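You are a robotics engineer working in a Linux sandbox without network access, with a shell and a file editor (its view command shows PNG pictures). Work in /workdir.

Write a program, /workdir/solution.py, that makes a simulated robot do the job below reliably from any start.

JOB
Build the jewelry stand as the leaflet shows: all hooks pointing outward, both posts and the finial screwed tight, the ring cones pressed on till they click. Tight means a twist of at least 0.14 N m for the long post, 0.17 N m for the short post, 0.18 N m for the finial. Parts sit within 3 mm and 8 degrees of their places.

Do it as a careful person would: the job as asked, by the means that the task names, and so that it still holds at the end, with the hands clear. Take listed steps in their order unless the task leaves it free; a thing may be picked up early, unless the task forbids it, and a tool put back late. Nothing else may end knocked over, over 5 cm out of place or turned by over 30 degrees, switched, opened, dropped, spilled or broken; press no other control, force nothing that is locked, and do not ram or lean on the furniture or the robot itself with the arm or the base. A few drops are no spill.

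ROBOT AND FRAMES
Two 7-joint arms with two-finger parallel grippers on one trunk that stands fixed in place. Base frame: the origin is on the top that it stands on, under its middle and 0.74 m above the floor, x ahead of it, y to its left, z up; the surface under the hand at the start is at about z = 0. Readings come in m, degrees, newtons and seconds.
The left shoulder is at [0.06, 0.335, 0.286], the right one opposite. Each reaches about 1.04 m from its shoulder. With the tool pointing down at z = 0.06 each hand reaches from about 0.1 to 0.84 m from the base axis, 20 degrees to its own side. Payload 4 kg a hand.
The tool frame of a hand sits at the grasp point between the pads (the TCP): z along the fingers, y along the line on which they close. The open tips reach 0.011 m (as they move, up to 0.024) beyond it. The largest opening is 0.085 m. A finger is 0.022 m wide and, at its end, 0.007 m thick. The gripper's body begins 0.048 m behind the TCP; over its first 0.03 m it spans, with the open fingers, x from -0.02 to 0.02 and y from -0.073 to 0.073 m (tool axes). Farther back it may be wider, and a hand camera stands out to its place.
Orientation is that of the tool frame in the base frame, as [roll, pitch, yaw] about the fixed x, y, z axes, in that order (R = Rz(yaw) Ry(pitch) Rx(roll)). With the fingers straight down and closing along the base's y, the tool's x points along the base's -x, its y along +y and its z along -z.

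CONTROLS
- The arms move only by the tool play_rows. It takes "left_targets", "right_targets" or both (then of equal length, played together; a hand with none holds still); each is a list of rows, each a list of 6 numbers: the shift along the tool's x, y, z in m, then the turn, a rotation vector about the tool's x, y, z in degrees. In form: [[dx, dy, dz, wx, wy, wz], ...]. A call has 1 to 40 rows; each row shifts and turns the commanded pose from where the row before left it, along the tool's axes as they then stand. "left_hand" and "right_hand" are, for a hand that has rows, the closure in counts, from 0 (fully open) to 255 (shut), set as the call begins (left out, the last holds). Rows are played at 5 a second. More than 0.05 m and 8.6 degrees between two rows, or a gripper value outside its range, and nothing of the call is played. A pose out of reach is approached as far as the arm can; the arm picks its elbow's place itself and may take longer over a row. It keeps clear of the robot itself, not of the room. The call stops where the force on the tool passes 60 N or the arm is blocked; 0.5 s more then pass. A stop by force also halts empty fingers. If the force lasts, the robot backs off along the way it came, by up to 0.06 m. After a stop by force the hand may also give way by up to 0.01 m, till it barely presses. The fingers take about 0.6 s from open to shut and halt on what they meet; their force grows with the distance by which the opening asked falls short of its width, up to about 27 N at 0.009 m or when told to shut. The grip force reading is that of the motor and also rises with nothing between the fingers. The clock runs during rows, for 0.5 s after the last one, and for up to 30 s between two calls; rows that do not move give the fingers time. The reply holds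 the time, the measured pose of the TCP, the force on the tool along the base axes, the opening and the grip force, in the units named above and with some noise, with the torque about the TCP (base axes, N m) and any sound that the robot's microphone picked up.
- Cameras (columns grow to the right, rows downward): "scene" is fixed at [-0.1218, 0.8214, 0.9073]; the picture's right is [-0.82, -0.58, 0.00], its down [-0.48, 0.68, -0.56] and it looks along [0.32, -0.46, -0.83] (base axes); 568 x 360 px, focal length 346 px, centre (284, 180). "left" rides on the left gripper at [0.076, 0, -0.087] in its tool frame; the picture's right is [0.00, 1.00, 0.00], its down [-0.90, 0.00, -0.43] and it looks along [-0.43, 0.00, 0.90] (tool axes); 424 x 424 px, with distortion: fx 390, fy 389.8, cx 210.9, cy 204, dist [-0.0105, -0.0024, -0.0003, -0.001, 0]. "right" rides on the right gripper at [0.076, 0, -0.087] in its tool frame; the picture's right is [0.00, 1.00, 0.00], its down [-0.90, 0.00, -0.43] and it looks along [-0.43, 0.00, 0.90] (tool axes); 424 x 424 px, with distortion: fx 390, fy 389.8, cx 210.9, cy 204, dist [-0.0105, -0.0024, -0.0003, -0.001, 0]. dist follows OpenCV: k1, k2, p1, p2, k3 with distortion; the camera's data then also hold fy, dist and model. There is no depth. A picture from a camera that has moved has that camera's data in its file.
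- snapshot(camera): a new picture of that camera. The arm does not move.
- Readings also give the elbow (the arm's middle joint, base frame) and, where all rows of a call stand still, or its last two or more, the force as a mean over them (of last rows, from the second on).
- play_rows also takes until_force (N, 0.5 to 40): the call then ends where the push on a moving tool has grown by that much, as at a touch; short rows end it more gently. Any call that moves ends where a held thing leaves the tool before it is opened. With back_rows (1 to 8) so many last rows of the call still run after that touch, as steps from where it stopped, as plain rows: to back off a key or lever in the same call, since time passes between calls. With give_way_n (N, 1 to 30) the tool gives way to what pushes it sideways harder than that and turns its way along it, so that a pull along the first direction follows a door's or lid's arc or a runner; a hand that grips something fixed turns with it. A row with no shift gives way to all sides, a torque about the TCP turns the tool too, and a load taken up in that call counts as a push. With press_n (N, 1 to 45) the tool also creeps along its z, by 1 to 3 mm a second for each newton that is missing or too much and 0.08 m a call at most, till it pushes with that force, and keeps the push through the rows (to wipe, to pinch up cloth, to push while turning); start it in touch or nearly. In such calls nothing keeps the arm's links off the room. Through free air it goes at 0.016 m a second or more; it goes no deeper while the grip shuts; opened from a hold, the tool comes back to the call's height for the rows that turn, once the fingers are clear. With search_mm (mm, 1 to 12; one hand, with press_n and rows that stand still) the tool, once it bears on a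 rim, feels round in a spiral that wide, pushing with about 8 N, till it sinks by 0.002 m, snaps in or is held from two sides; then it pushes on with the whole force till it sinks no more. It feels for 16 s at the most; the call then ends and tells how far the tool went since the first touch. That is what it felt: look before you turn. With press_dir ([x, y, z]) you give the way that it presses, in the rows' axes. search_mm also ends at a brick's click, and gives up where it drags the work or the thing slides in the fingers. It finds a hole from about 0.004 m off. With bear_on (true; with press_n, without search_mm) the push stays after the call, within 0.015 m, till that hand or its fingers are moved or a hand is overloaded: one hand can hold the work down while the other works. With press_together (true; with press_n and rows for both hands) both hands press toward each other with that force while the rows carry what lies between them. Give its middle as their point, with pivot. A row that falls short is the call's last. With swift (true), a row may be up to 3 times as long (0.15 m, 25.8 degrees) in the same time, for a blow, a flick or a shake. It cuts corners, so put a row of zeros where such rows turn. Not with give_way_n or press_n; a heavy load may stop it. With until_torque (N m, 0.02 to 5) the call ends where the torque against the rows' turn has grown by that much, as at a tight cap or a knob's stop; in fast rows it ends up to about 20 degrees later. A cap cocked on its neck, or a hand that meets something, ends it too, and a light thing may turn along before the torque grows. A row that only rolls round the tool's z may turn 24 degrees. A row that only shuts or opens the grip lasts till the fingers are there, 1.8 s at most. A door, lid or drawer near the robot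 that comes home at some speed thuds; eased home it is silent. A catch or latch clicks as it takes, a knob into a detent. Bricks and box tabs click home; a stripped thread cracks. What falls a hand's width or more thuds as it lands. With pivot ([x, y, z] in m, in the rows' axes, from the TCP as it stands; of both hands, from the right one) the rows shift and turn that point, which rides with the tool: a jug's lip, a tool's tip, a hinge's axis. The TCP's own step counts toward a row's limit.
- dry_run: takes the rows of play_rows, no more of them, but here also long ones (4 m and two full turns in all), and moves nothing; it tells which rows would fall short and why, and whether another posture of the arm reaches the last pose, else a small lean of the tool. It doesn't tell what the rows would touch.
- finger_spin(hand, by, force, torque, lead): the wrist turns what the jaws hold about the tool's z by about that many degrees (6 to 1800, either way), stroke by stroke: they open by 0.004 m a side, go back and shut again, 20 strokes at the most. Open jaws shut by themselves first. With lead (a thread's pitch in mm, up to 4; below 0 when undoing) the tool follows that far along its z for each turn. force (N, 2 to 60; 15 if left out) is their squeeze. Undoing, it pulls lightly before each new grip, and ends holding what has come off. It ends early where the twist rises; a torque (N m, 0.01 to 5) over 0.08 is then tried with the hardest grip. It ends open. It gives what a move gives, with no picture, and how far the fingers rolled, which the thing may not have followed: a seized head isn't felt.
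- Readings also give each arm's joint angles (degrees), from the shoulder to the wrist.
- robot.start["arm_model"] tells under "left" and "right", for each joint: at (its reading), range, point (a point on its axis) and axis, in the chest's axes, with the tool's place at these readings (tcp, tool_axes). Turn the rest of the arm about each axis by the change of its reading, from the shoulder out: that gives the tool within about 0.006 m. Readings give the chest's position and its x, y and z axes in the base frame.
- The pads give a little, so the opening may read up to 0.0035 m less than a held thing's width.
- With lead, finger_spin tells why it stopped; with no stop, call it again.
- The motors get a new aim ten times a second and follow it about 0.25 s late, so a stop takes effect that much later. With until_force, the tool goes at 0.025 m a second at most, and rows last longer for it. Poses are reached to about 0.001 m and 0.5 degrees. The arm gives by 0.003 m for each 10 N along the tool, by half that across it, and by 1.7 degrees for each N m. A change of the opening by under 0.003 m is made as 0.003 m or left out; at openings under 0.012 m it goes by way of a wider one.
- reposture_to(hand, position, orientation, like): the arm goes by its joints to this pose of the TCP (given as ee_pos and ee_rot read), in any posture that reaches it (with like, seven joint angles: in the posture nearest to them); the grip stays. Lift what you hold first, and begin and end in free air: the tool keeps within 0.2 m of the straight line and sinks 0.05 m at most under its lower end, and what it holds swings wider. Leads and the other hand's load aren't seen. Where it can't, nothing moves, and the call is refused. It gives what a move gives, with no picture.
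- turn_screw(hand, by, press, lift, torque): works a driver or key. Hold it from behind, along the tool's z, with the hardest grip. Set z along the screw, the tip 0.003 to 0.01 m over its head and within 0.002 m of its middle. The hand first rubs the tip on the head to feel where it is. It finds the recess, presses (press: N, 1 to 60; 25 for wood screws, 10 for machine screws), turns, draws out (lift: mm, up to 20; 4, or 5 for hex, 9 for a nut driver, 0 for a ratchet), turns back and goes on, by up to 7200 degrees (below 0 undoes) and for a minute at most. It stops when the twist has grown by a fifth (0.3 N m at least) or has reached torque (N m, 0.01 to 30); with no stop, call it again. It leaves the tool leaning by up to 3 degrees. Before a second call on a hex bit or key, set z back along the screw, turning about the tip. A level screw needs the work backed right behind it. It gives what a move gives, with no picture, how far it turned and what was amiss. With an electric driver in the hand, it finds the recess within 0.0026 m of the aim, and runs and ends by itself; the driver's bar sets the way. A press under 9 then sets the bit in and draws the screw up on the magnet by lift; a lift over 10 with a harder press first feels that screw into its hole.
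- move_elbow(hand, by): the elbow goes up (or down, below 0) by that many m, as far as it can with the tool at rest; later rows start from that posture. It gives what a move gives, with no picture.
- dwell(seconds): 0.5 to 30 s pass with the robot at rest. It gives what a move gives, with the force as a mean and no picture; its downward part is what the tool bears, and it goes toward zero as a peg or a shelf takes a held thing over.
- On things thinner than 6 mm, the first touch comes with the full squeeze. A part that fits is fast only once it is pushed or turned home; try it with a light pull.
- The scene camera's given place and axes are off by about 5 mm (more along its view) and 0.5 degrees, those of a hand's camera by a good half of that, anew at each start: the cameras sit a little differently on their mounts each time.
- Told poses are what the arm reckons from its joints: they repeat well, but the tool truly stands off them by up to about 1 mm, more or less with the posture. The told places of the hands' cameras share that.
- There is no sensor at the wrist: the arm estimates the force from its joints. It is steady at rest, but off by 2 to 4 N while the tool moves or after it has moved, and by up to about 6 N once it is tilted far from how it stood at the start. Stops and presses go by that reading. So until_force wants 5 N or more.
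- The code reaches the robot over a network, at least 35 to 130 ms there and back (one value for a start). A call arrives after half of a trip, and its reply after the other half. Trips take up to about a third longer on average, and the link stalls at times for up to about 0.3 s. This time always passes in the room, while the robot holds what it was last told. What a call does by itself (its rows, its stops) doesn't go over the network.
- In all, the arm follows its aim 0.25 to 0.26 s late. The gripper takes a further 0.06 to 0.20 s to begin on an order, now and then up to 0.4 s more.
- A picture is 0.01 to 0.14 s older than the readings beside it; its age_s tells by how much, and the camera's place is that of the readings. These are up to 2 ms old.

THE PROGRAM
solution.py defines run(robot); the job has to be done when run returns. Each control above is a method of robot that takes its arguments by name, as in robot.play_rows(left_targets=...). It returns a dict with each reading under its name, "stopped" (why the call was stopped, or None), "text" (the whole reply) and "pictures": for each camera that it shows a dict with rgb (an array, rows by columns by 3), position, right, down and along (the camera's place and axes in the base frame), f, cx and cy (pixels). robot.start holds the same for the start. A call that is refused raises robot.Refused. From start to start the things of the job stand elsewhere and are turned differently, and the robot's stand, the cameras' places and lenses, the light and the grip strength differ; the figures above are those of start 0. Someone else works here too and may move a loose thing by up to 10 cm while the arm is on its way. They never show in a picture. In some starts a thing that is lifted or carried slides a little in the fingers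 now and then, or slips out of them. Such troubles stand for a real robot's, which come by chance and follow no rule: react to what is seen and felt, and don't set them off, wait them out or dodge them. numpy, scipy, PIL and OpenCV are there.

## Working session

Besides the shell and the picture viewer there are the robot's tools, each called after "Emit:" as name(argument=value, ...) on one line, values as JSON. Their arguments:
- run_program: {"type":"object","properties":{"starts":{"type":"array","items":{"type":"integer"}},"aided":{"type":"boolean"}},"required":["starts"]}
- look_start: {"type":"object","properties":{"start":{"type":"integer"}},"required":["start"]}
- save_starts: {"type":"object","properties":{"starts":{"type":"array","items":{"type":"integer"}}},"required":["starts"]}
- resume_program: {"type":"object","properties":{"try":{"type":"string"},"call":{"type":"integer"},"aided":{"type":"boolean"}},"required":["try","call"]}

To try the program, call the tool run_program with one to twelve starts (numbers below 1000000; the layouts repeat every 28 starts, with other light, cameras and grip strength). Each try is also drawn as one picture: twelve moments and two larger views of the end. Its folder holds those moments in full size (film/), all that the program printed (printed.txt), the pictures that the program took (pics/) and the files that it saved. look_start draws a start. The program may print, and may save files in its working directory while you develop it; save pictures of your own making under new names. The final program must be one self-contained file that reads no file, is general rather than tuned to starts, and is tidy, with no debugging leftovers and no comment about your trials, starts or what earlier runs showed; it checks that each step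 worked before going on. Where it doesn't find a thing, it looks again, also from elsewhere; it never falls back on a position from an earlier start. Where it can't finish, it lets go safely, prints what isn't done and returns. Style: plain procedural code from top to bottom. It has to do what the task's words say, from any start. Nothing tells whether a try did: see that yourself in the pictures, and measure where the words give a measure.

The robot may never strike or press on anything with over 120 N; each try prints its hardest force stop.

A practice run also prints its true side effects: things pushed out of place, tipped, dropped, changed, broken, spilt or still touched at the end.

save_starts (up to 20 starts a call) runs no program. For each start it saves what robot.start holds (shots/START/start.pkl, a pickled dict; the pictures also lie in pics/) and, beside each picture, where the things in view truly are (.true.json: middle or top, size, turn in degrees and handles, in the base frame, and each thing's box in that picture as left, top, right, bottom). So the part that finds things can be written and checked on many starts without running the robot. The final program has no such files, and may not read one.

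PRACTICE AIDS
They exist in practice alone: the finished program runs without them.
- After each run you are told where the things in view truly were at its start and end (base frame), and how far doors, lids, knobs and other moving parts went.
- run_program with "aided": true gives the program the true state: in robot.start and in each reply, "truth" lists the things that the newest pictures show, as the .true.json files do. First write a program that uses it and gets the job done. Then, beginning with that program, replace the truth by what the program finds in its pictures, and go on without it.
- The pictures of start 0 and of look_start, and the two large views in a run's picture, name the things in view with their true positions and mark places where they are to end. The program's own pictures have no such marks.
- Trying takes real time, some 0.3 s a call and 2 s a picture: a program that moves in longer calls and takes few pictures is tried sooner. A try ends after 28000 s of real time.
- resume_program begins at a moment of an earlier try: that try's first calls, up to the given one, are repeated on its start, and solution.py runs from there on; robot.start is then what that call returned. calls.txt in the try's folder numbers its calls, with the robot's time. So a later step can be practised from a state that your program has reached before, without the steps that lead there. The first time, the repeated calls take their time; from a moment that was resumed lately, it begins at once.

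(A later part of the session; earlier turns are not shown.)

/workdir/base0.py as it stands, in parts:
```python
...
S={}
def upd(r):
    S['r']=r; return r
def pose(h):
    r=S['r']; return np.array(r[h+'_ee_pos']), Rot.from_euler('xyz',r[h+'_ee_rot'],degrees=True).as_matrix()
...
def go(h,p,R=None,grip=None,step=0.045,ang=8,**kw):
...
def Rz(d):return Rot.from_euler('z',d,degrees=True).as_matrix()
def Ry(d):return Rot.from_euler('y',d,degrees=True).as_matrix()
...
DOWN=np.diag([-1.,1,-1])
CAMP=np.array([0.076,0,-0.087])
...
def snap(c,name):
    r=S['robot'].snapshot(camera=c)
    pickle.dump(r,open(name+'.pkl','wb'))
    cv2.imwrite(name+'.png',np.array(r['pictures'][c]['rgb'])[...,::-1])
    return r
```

```bash
cd /workdir; ls runs/004_start0 runs/004_start0/*/ | head -80; cat runs/004_start0/calls.txt; cd runs/004_start0; python3 -c "
import cv2,numpy as np,glob,os
d='.' if os.path.exists('all.png') else os.path.dirname(glob.glob('*/all.png')[0])
ims=[cv2.imread(f'{d}/l{k}.png')[::-1,::-1] for k in range(12)]
M=np.vstack([np.hstack(ims[i*4:i*4+4]) for i in range(3)])
cv2.imwrite('/workdir/tmp/a.png',M)
cv2.imwrite('/workdir/tmp/b.png',cv2.resize(cv2.imread(f'{d}/all.png')[::-1,::-1],None,fx=3,fy=3,interpolation=cv2.INTER_CUBIC))
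"
```

```text
runs/004_start0:
all.pkl
all.png
calls.txt
film
film.png
l0.pkl
l0.png
l1.pkl
l1.png
l10.pkl
l10.png
l11.pkl
l11.png
l2.pkl
l2.png
l3.pkl
l3.png
l4.pkl
l4.png
l5.pkl
l5.png
l6.pkl
l6.png
l7.pkl
l7.png
l8.pkl
l8.png
l9.pkl
l9.png
pics
printed.txt
solution.py

runs/004_start0/film/:
00_0s.png
01_0s.png
02_6s.png
03_6s.png
04_12s.png
05_12s.png
06_18s.png
07_18s.png
08_24s.png
09_24s.png
10_27s.png
11_27s.png

runs/004_start0/pics/:
000_left.json
000_left.png
000_right.json
000_right.png
000_scene.json
000_scene.png
003_right.json
003_right.png
006_right.json
006_right.png
008_right.json
008_right.png
010_right.json
010_right.png
013_right.json
013_right.png
015_right.json
015_right.png
017_right.json
017_right.png
020_right.json
020_right.png
022_right.json
022_right.png
024_right.json
024_right.png
027_right.json
027_right.png
029_right.json
029_right.png
031_right.json
1 2.3 s play_rows
2 4.0 s play_rows
3 4.1 s snapshot
4 6.3 s play_rows
5 6.4 s snapshot
6 7.8 s play_rows
7 8.0 s snapshot
8 9.6 s play_rows
9 9.7 s snapshot
10 11.7 s play_rows
11 11.8 s snapshot
12 14.2 s play_rows
13 14.3 s snapshot
14 16.3 s play_rows
15 16.4 s snapshot
16 18.3 s play_rows
17 18.4 s snapshot
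18 19.4 s play_rows
19 19.6 s snapshot
20 22.2 s play_rows
21 22.4 s snapshot
22 24.0 s play_rows
23 24.2 s snapshot
24 25.4 s play_rows
25 25.6 s snapshot
26 26.6 s play_rows
27 26.7 s snapshot
```

View /workdir/tmp/a.png

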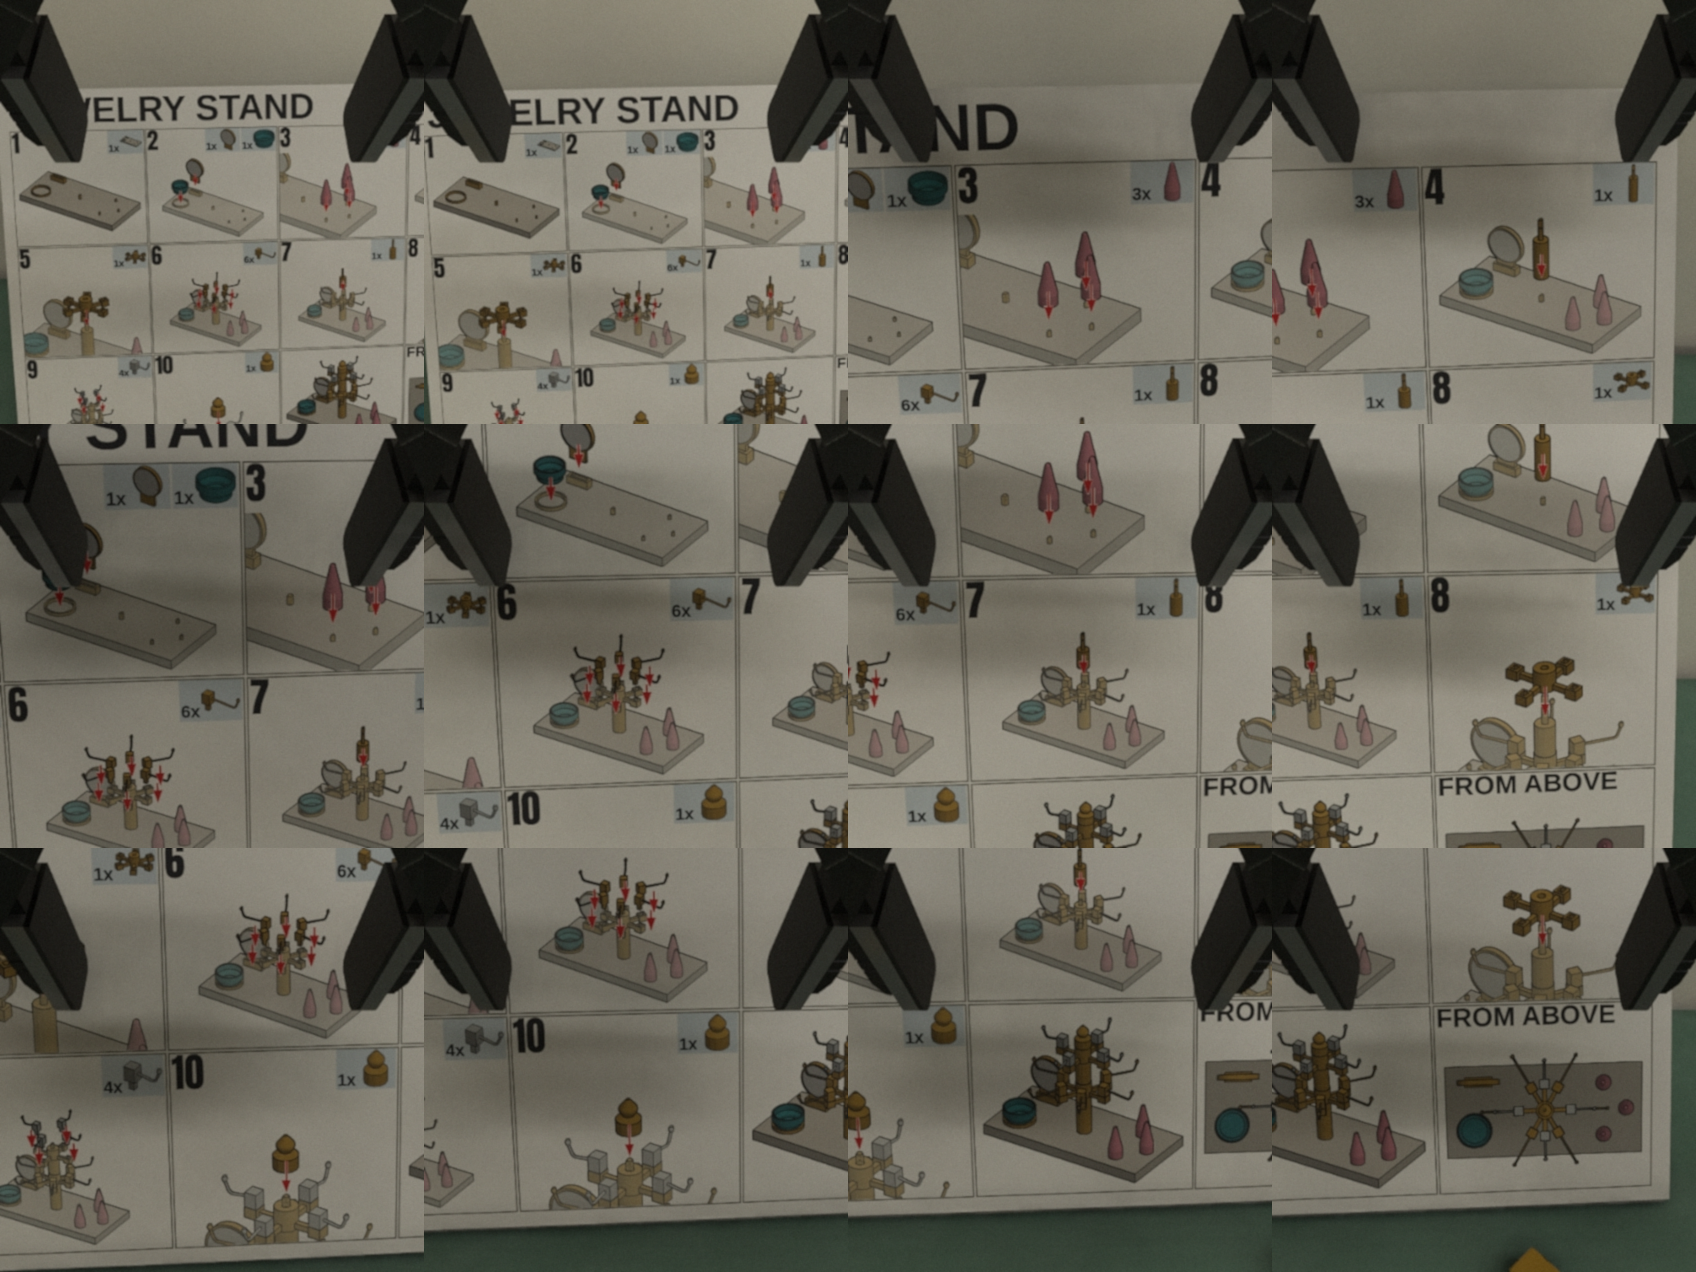

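View /workdir/tmp/b.png

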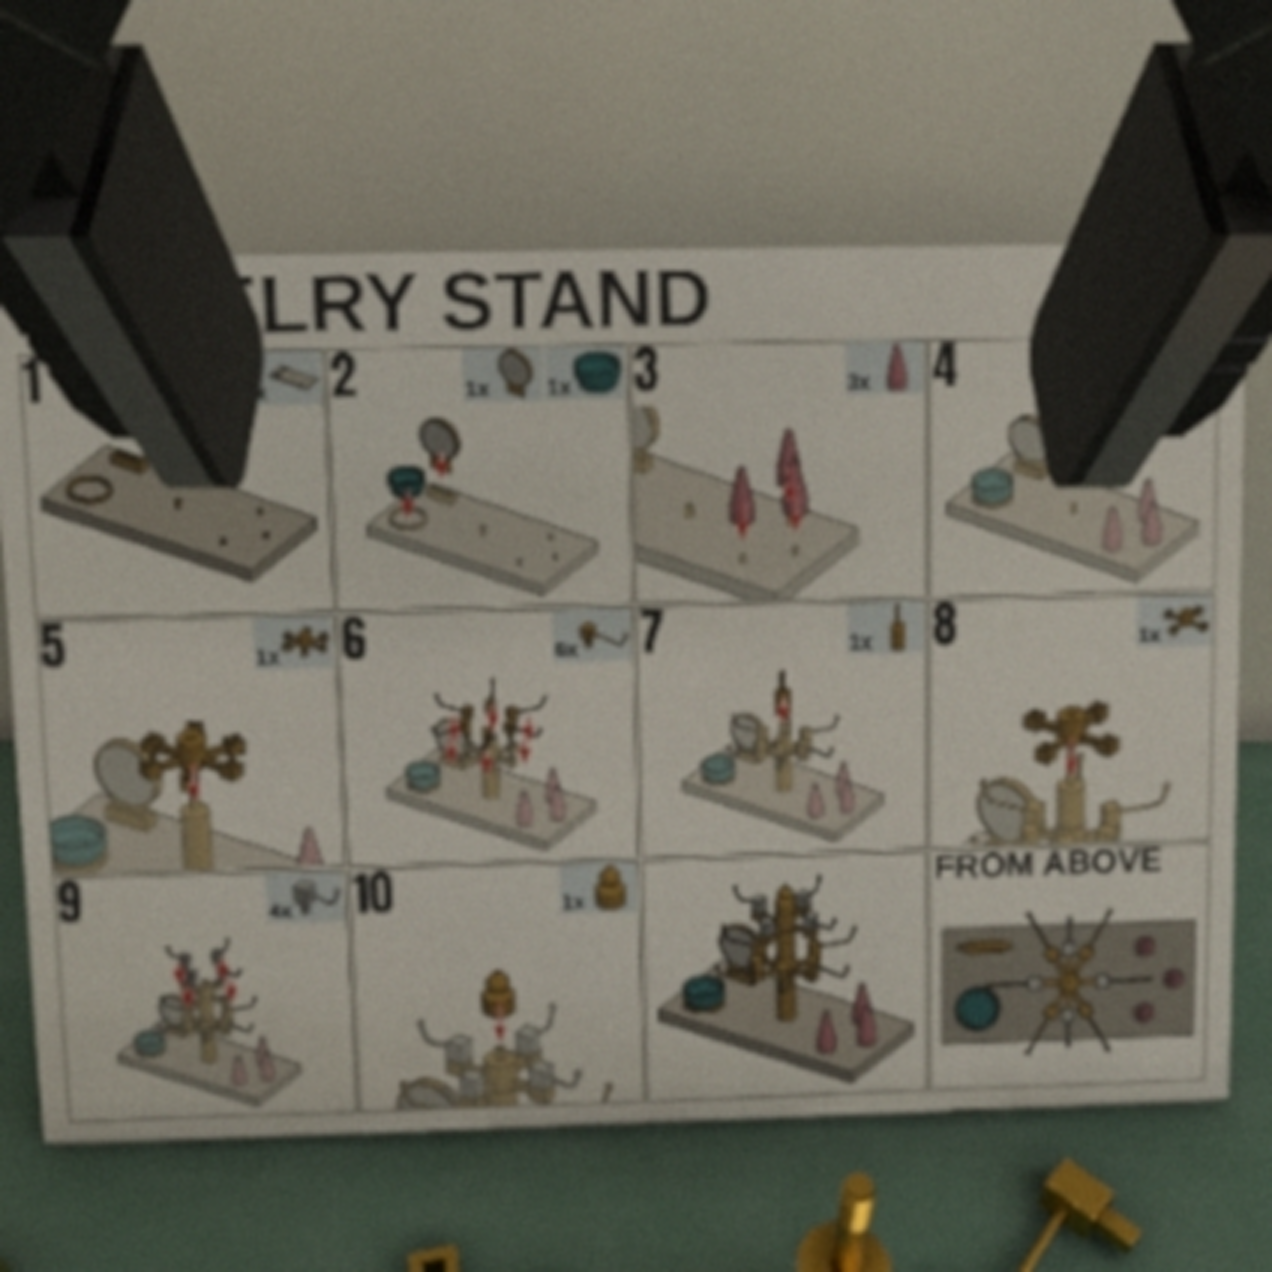

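View /workdir/runs/004_start0/film.png

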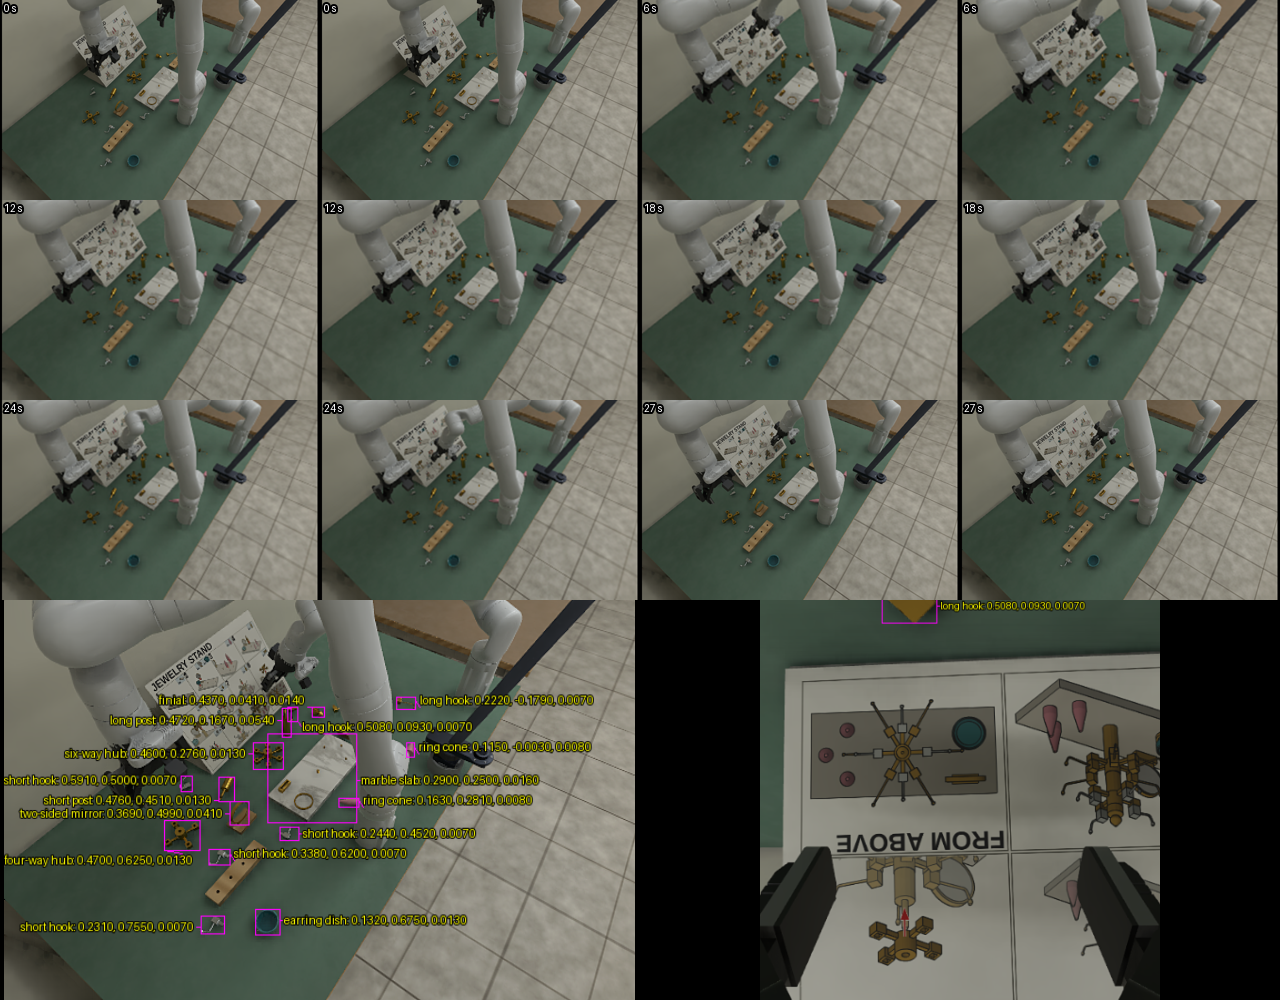

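```bash
cd /workdir; cat base0.py > solution.py; cat >> solution.py <<'EOF'
def views(h,name,t,vs,d=0.165):
    for i,(yaw,pitch) in enumerate(vs):
        p,R=pose(h); go(h,[p[0],p[1],max(p[2],0.17)])
        R=Rz(yaw)@Ry(-(pitch-25.5))@DOWN
        al=R@np.array([-0.43,0,0.903]); c=np.array(t)-d*al; q=c-R@CAMP
        go(h,[q[0],q[1],max(q[2],0.17)],R)
        r=go(h,q,R)
        print(name,i,r['stopped'],np.round(np.array(r[h+'_ee_pos'])-q,4))
        snap(h,f'{name}_{i}')
def run(robot):
    S['robot']=robot; upd(robot.start)
    go('right',[0.4,-0.2,0.3])
    V=[(0,0),(0,50),(60,45)]
    views('left','spost',[0.476,0.451,0.013],[(0,0),(10,50),(90,45)])
    views('left','hub4',[0.47,0.625,0.02],[(0,0),(0,50),(60,55)])
    views('left','shook',[0.338,0.62,0.007],[(0,0),(0,50),(60,45)])
    views('left','mirror',[0.369,0.499,0.05],[(0,0),(0,55),(80,50)],0.19)
    views('left','dish',[0.132,0.675,0.02],[(70,0),(70,55)])
    go('left',[0.35,0.65,0.3],DOWN)
    views('right','lhook',[0.39,-0.033,0.007],[(0,0),(0,50),(70,45)])
    views('right','finial',[0.437,0.041,0.014],[(0,0),(0,55),(90,55)])
    views('right','cone',[0.243,0.037,0.01],[(45,0),(45,50),(120,50)])
    views('right','lpost',[0.472,0.167,0.07],[(45,10),(45,65)],0.2)
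    views('right','hub6',[0.46,0.276,0.02],[(60,0),(70,50)],0.23)
    views('right','pegs',[0.29,0.145,0.02],[(70,0),(70,55),(20,55)])
    views('right','stud',[0.29,0.25,0.02],[(70,0),(70,55)])
    views('right','slot',[0.29,0.35,0.02],[(70,10),(70,55)],0.19)
EOF
python3 -c "
import pickle, numpy as np, cv2
ims=[]
for s in range(28):
    d=pickle.load(open(f'shots/{s}/start.pkl','rb'))
    ims.append(cv2.resize(np.array(d['pictures']['scene']['rgb']),(426,270),interpolation=cv2.INTER_AREA))
M=np.vstack([np.hstack(ims[i*4:i*4+4]) for i in range(7)])
cv2.imwrite(f'tmp/sc.png',M[...,::-1])
"
```

```text
(no output)
```

Emit:
run_program(starts=[0], aided=true)

```text
start 0: the program ran to its end; ended at 193 s after 138 calls; force stops 0; side effects: none; picture: runs/005_start0/film.png
truly, at the start (base frame, m): marble slab middle [0.29, 0.25, 0.016], turned -90.0 degrees; earring dish middle [0.132, 0.675, 0.013], turned -169.0 degrees; two-sided mirror middle [0.369, 0.499, 0.041], turned -87.0 degrees; six-way hub middle [0.46, 0.276, 0.013], turned -48.0 degrees; long hook middle [0.39, -0.033, 0.007], turned -126.0 degrees; long hook middle [0.508, 0.093, 0.007], turned 133.0 degrees; long hook middle [0.411, -0.163, 0.007], turned 1.0 degrees; four-way hub middle [0.47, 0.625, 0.013], turned 163.0 degrees; short hook middle [0.338, 0.62, 0.007], turned 101.0 degrees; short hook middle [0.231, 0.755, 0.007], turned 95.0 degrees; short hook middle [0.244, 0.452, 0.007], turned -80.0 degrees; short hook middle [0.591, 0.5, 0.007], turned -21.0 degrees; ring cone middle [0.243, 0.037, 0.008], turned -134.0 degrees; ring cone middle [0.163, 0.281, 0.008], turned 9.0 degrees; ring cone middle [0.115, -0.003, 0.008], turned -116.0 degrees; long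 post middle [0.472, 0.167, 0.054], turned -111.0 degrees
truly, at the end (base frame, m): marble slab middle [0.29, 0.25, 0.016], turned -90.0 degrees; earring dish middle [0.158, 0.748, 0.013], turned -169.0 degrees; two-sided mirror middle [0.369, 0.499, 0.041], turned -87.0 degrees; six-way hub middle [0.46, 0.276, 0.013], turned -48.0 degrees; long hook middle [0.508, 0.093, 0.007], turned 133.0 degrees; long hook middle [0.222, -0.179, 0.007], turned -167.0 degrees; four-way hub middle [0.47, 0.625, 0.013], turned 163.0 degrees; short hook middle [0.338, 0.62, 0.007], turned 101.0 degrees; short hook middle [0.231, 0.755, 0.007], turned 95.0 degrees; short hook middle [0.244, 0.452, 0.007], turned -80.0 degrees; short hook middle [0.591, 0.5, 0.007], turned -21.0 degrees; ring cone middle [0.163, 0.281, 0.008], turned 9.0 degrees; ring cone middle [0.115, -0.003, 0.008], turned -116.0 degrees; long post middle [0.472, 0.167, 0.054], turned -111.0 degrees; short post middle [0.476, 0.451, 0.013], turned 111.0 degrees; finial middle [0.437, 0.041, 0.014], turned -176.0 degrees
spost 0 None [0.0008 0.0002 0.0001]
spost 1 None [ 0.0004  0.0001 -0.0002]
spost 2 None [-0.0047  0.0032  0.0946]
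hub4 0 None [ 0.0004 -0.0008 -0.0002]
hub4 1 None [-0.0004 -0.0002 -0.0003]
hub4 2 None [-0.0002  0.0005 -0.0004]
shook 0 None [-0.0005 -0.0001 -0.0007]
shook 1 None [-0.0004  0.0011  0.0002]
shook 2 None [-0.0005 -0.0001  0.0001]
mirror 0 None [-0.0006  0.0007 -0.0001]
mirror 1 None [0.0004 0.0004 0.0213]
mirror 2 None [-0.024   0.0261  0.0472]
dish 0 None [ 0.0002  0.0004 -0.0007]
dish 1 None [0.0004 0.0014 0.0916]
lhook 0 None [-0.     -0.0006 -0.0001]
lhook 1 None [ 0.0004 -0.0006  0.0007]
lhook 2 None [-0.0002 -0.0007 -0.0005]
finial 0 None [ 0.0004  0.0005 -0.0004]
finial 1 None [ 0.0003 -0.0002  0.0002]
finial 2 None [-0.0008  0.     -0.0001]
cone 0 None [-0.0001  0.0003  0.0003]
cone 1 None [0.0005 0.0004 0.0006]
cone 2 None [-0.0001 -0.001   0.004 ]
lpost 0 None [-0.0166 -0.012   0.0069]
lpost 1 None [0.0002 0.0005 0.0002]
hub6 0 None [-0.0179 -0.0647  0.0298]
hub6 1 None [ 0.0004 -0.0004  0.0003]
pegs 0 None [0.0015 0.0006 0.0016]
pegs 1 None [0.0002 0.0004 0.0005]
pegs 2 None [0.0005 0.0005 0.0006]
stud 0 None [-0.0072 -0.0263  0.0919]
stud 1 None [ 0.0002  0.0007 -0.0004]
slot 0 None [-0.0037 -0.0416  0.0643]
slot 1 None [-0.0001  0.0001  0.0009]
```

View /workdir/tmp/sc.png

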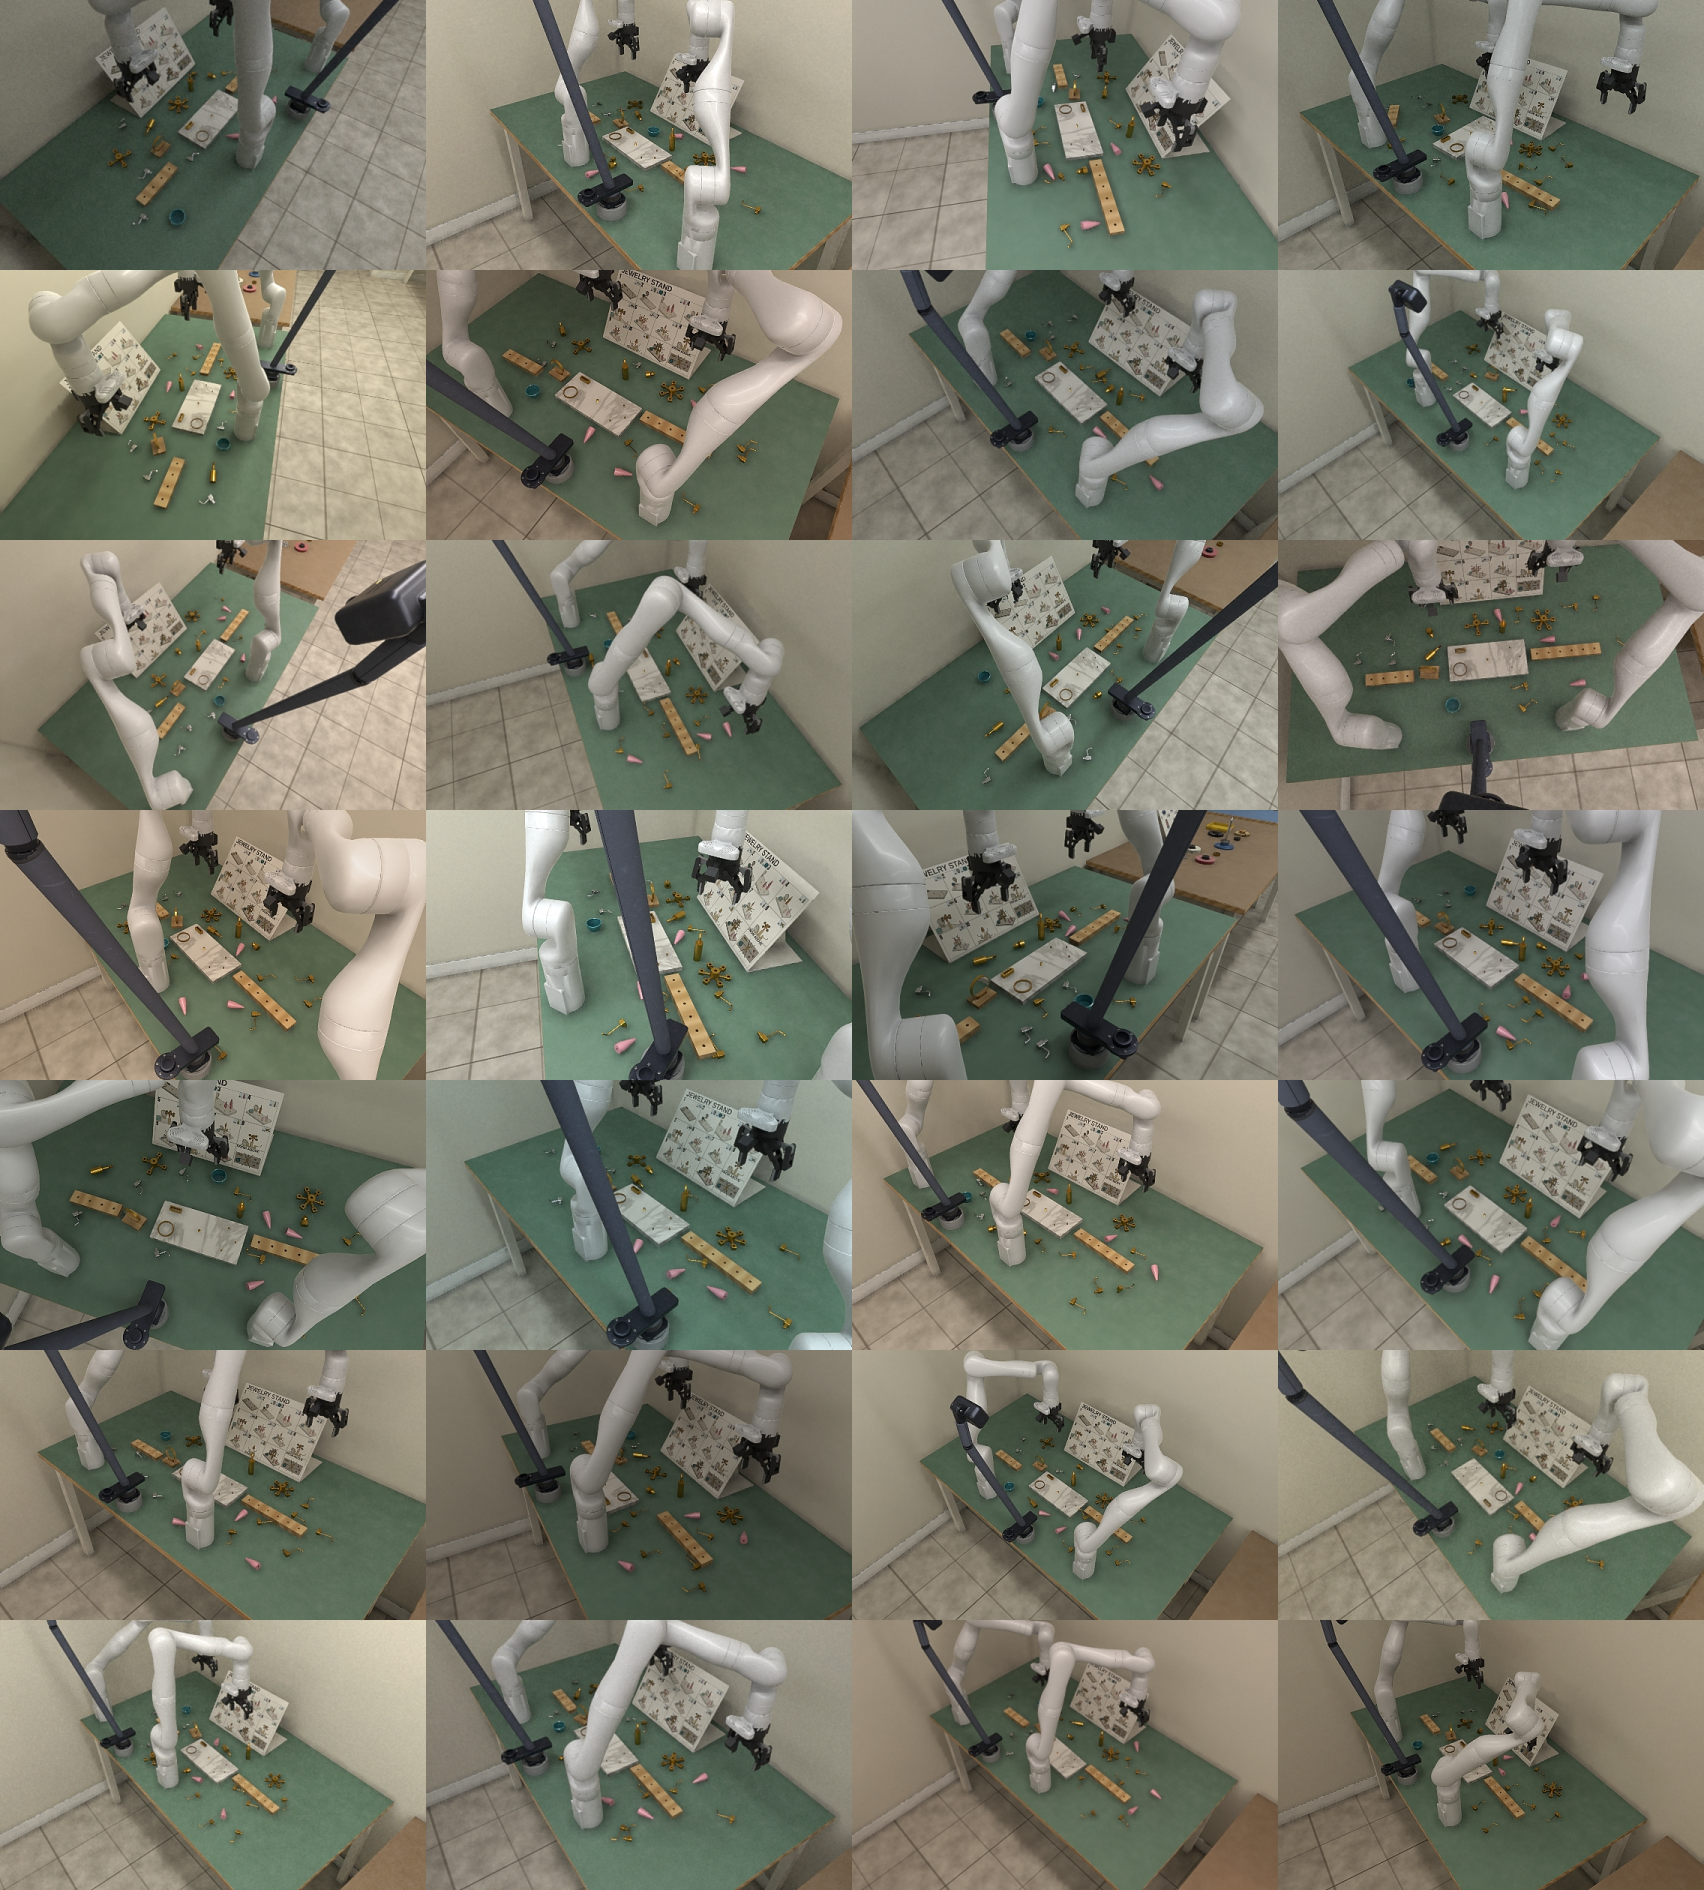

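```bash
cd /workdir; cat > mont.py <<'EOF'
import sys,cv2,numpy as np,os
def mont(files,out,cols=4,scale=1.0,crop=None,gamma=1.0):
    ims=[]
    for f in files:
        im=cv2.imread(f) if isinstance(f,str) else f
        if crop: im=im[crop[1]:crop[3],crop[0]:crop[2]]
        im=cv2.resize(im,None,fx=scale,fy=scale,interpolation=cv2.INTER_CUBIC if scale>=1 else cv2.INTER_AREA)
        if gamma!=1: im=(255*(im/255.)**gamma).astype(np.uint8)
        im=im.copy()
        if isinstance(f,str): cv2.putText(im,os.path.basename(f)[:-4],(3,14),0,0.5,(0,255,255),1)
        ims.append(im)
    h=max(i.shape[0] for i in ims);w=max(i.shape[1] for i in ims)
    ims=[np.pad(i,((0,h-i.shape[0]),(0,w-i.shape[1]),(0,0))) for i in ims]
    while len(ims)%cols: ims.append(np.zeros_like(ims[0]))
    cv2.imwrite(out,np.vstack([np.hstack(ims[i:i+cols]) for i in range(0,len(ims),cols)]))
EOF
python3 -c "
from mont import *
d='runs/005_start0/'
mont([d+n+'.png' for n in 'spost_0 spost_1 hub4_0 hub4_1 hub4_2 shook_0 shook_1 shook_2 mirror_0 mirror_1 mirror_2 dish_0 dish_1 lhook_0 lhook_1 lhook_2'.split()],'tmp/a.png',gamma=0.7)
mont([d+n+'.png' for n in 'finial_0 finial_1 finial_2 cone_0 cone_1 cone_2 lpost_0 lpost_1 hub6_0 hub6_1 pegs_0 pegs_1 pegs_2 stud_1 slot_0 slot_1'.split()],'tmp/b.png',gamma=0.7)
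"
```

```text
(no output)
```

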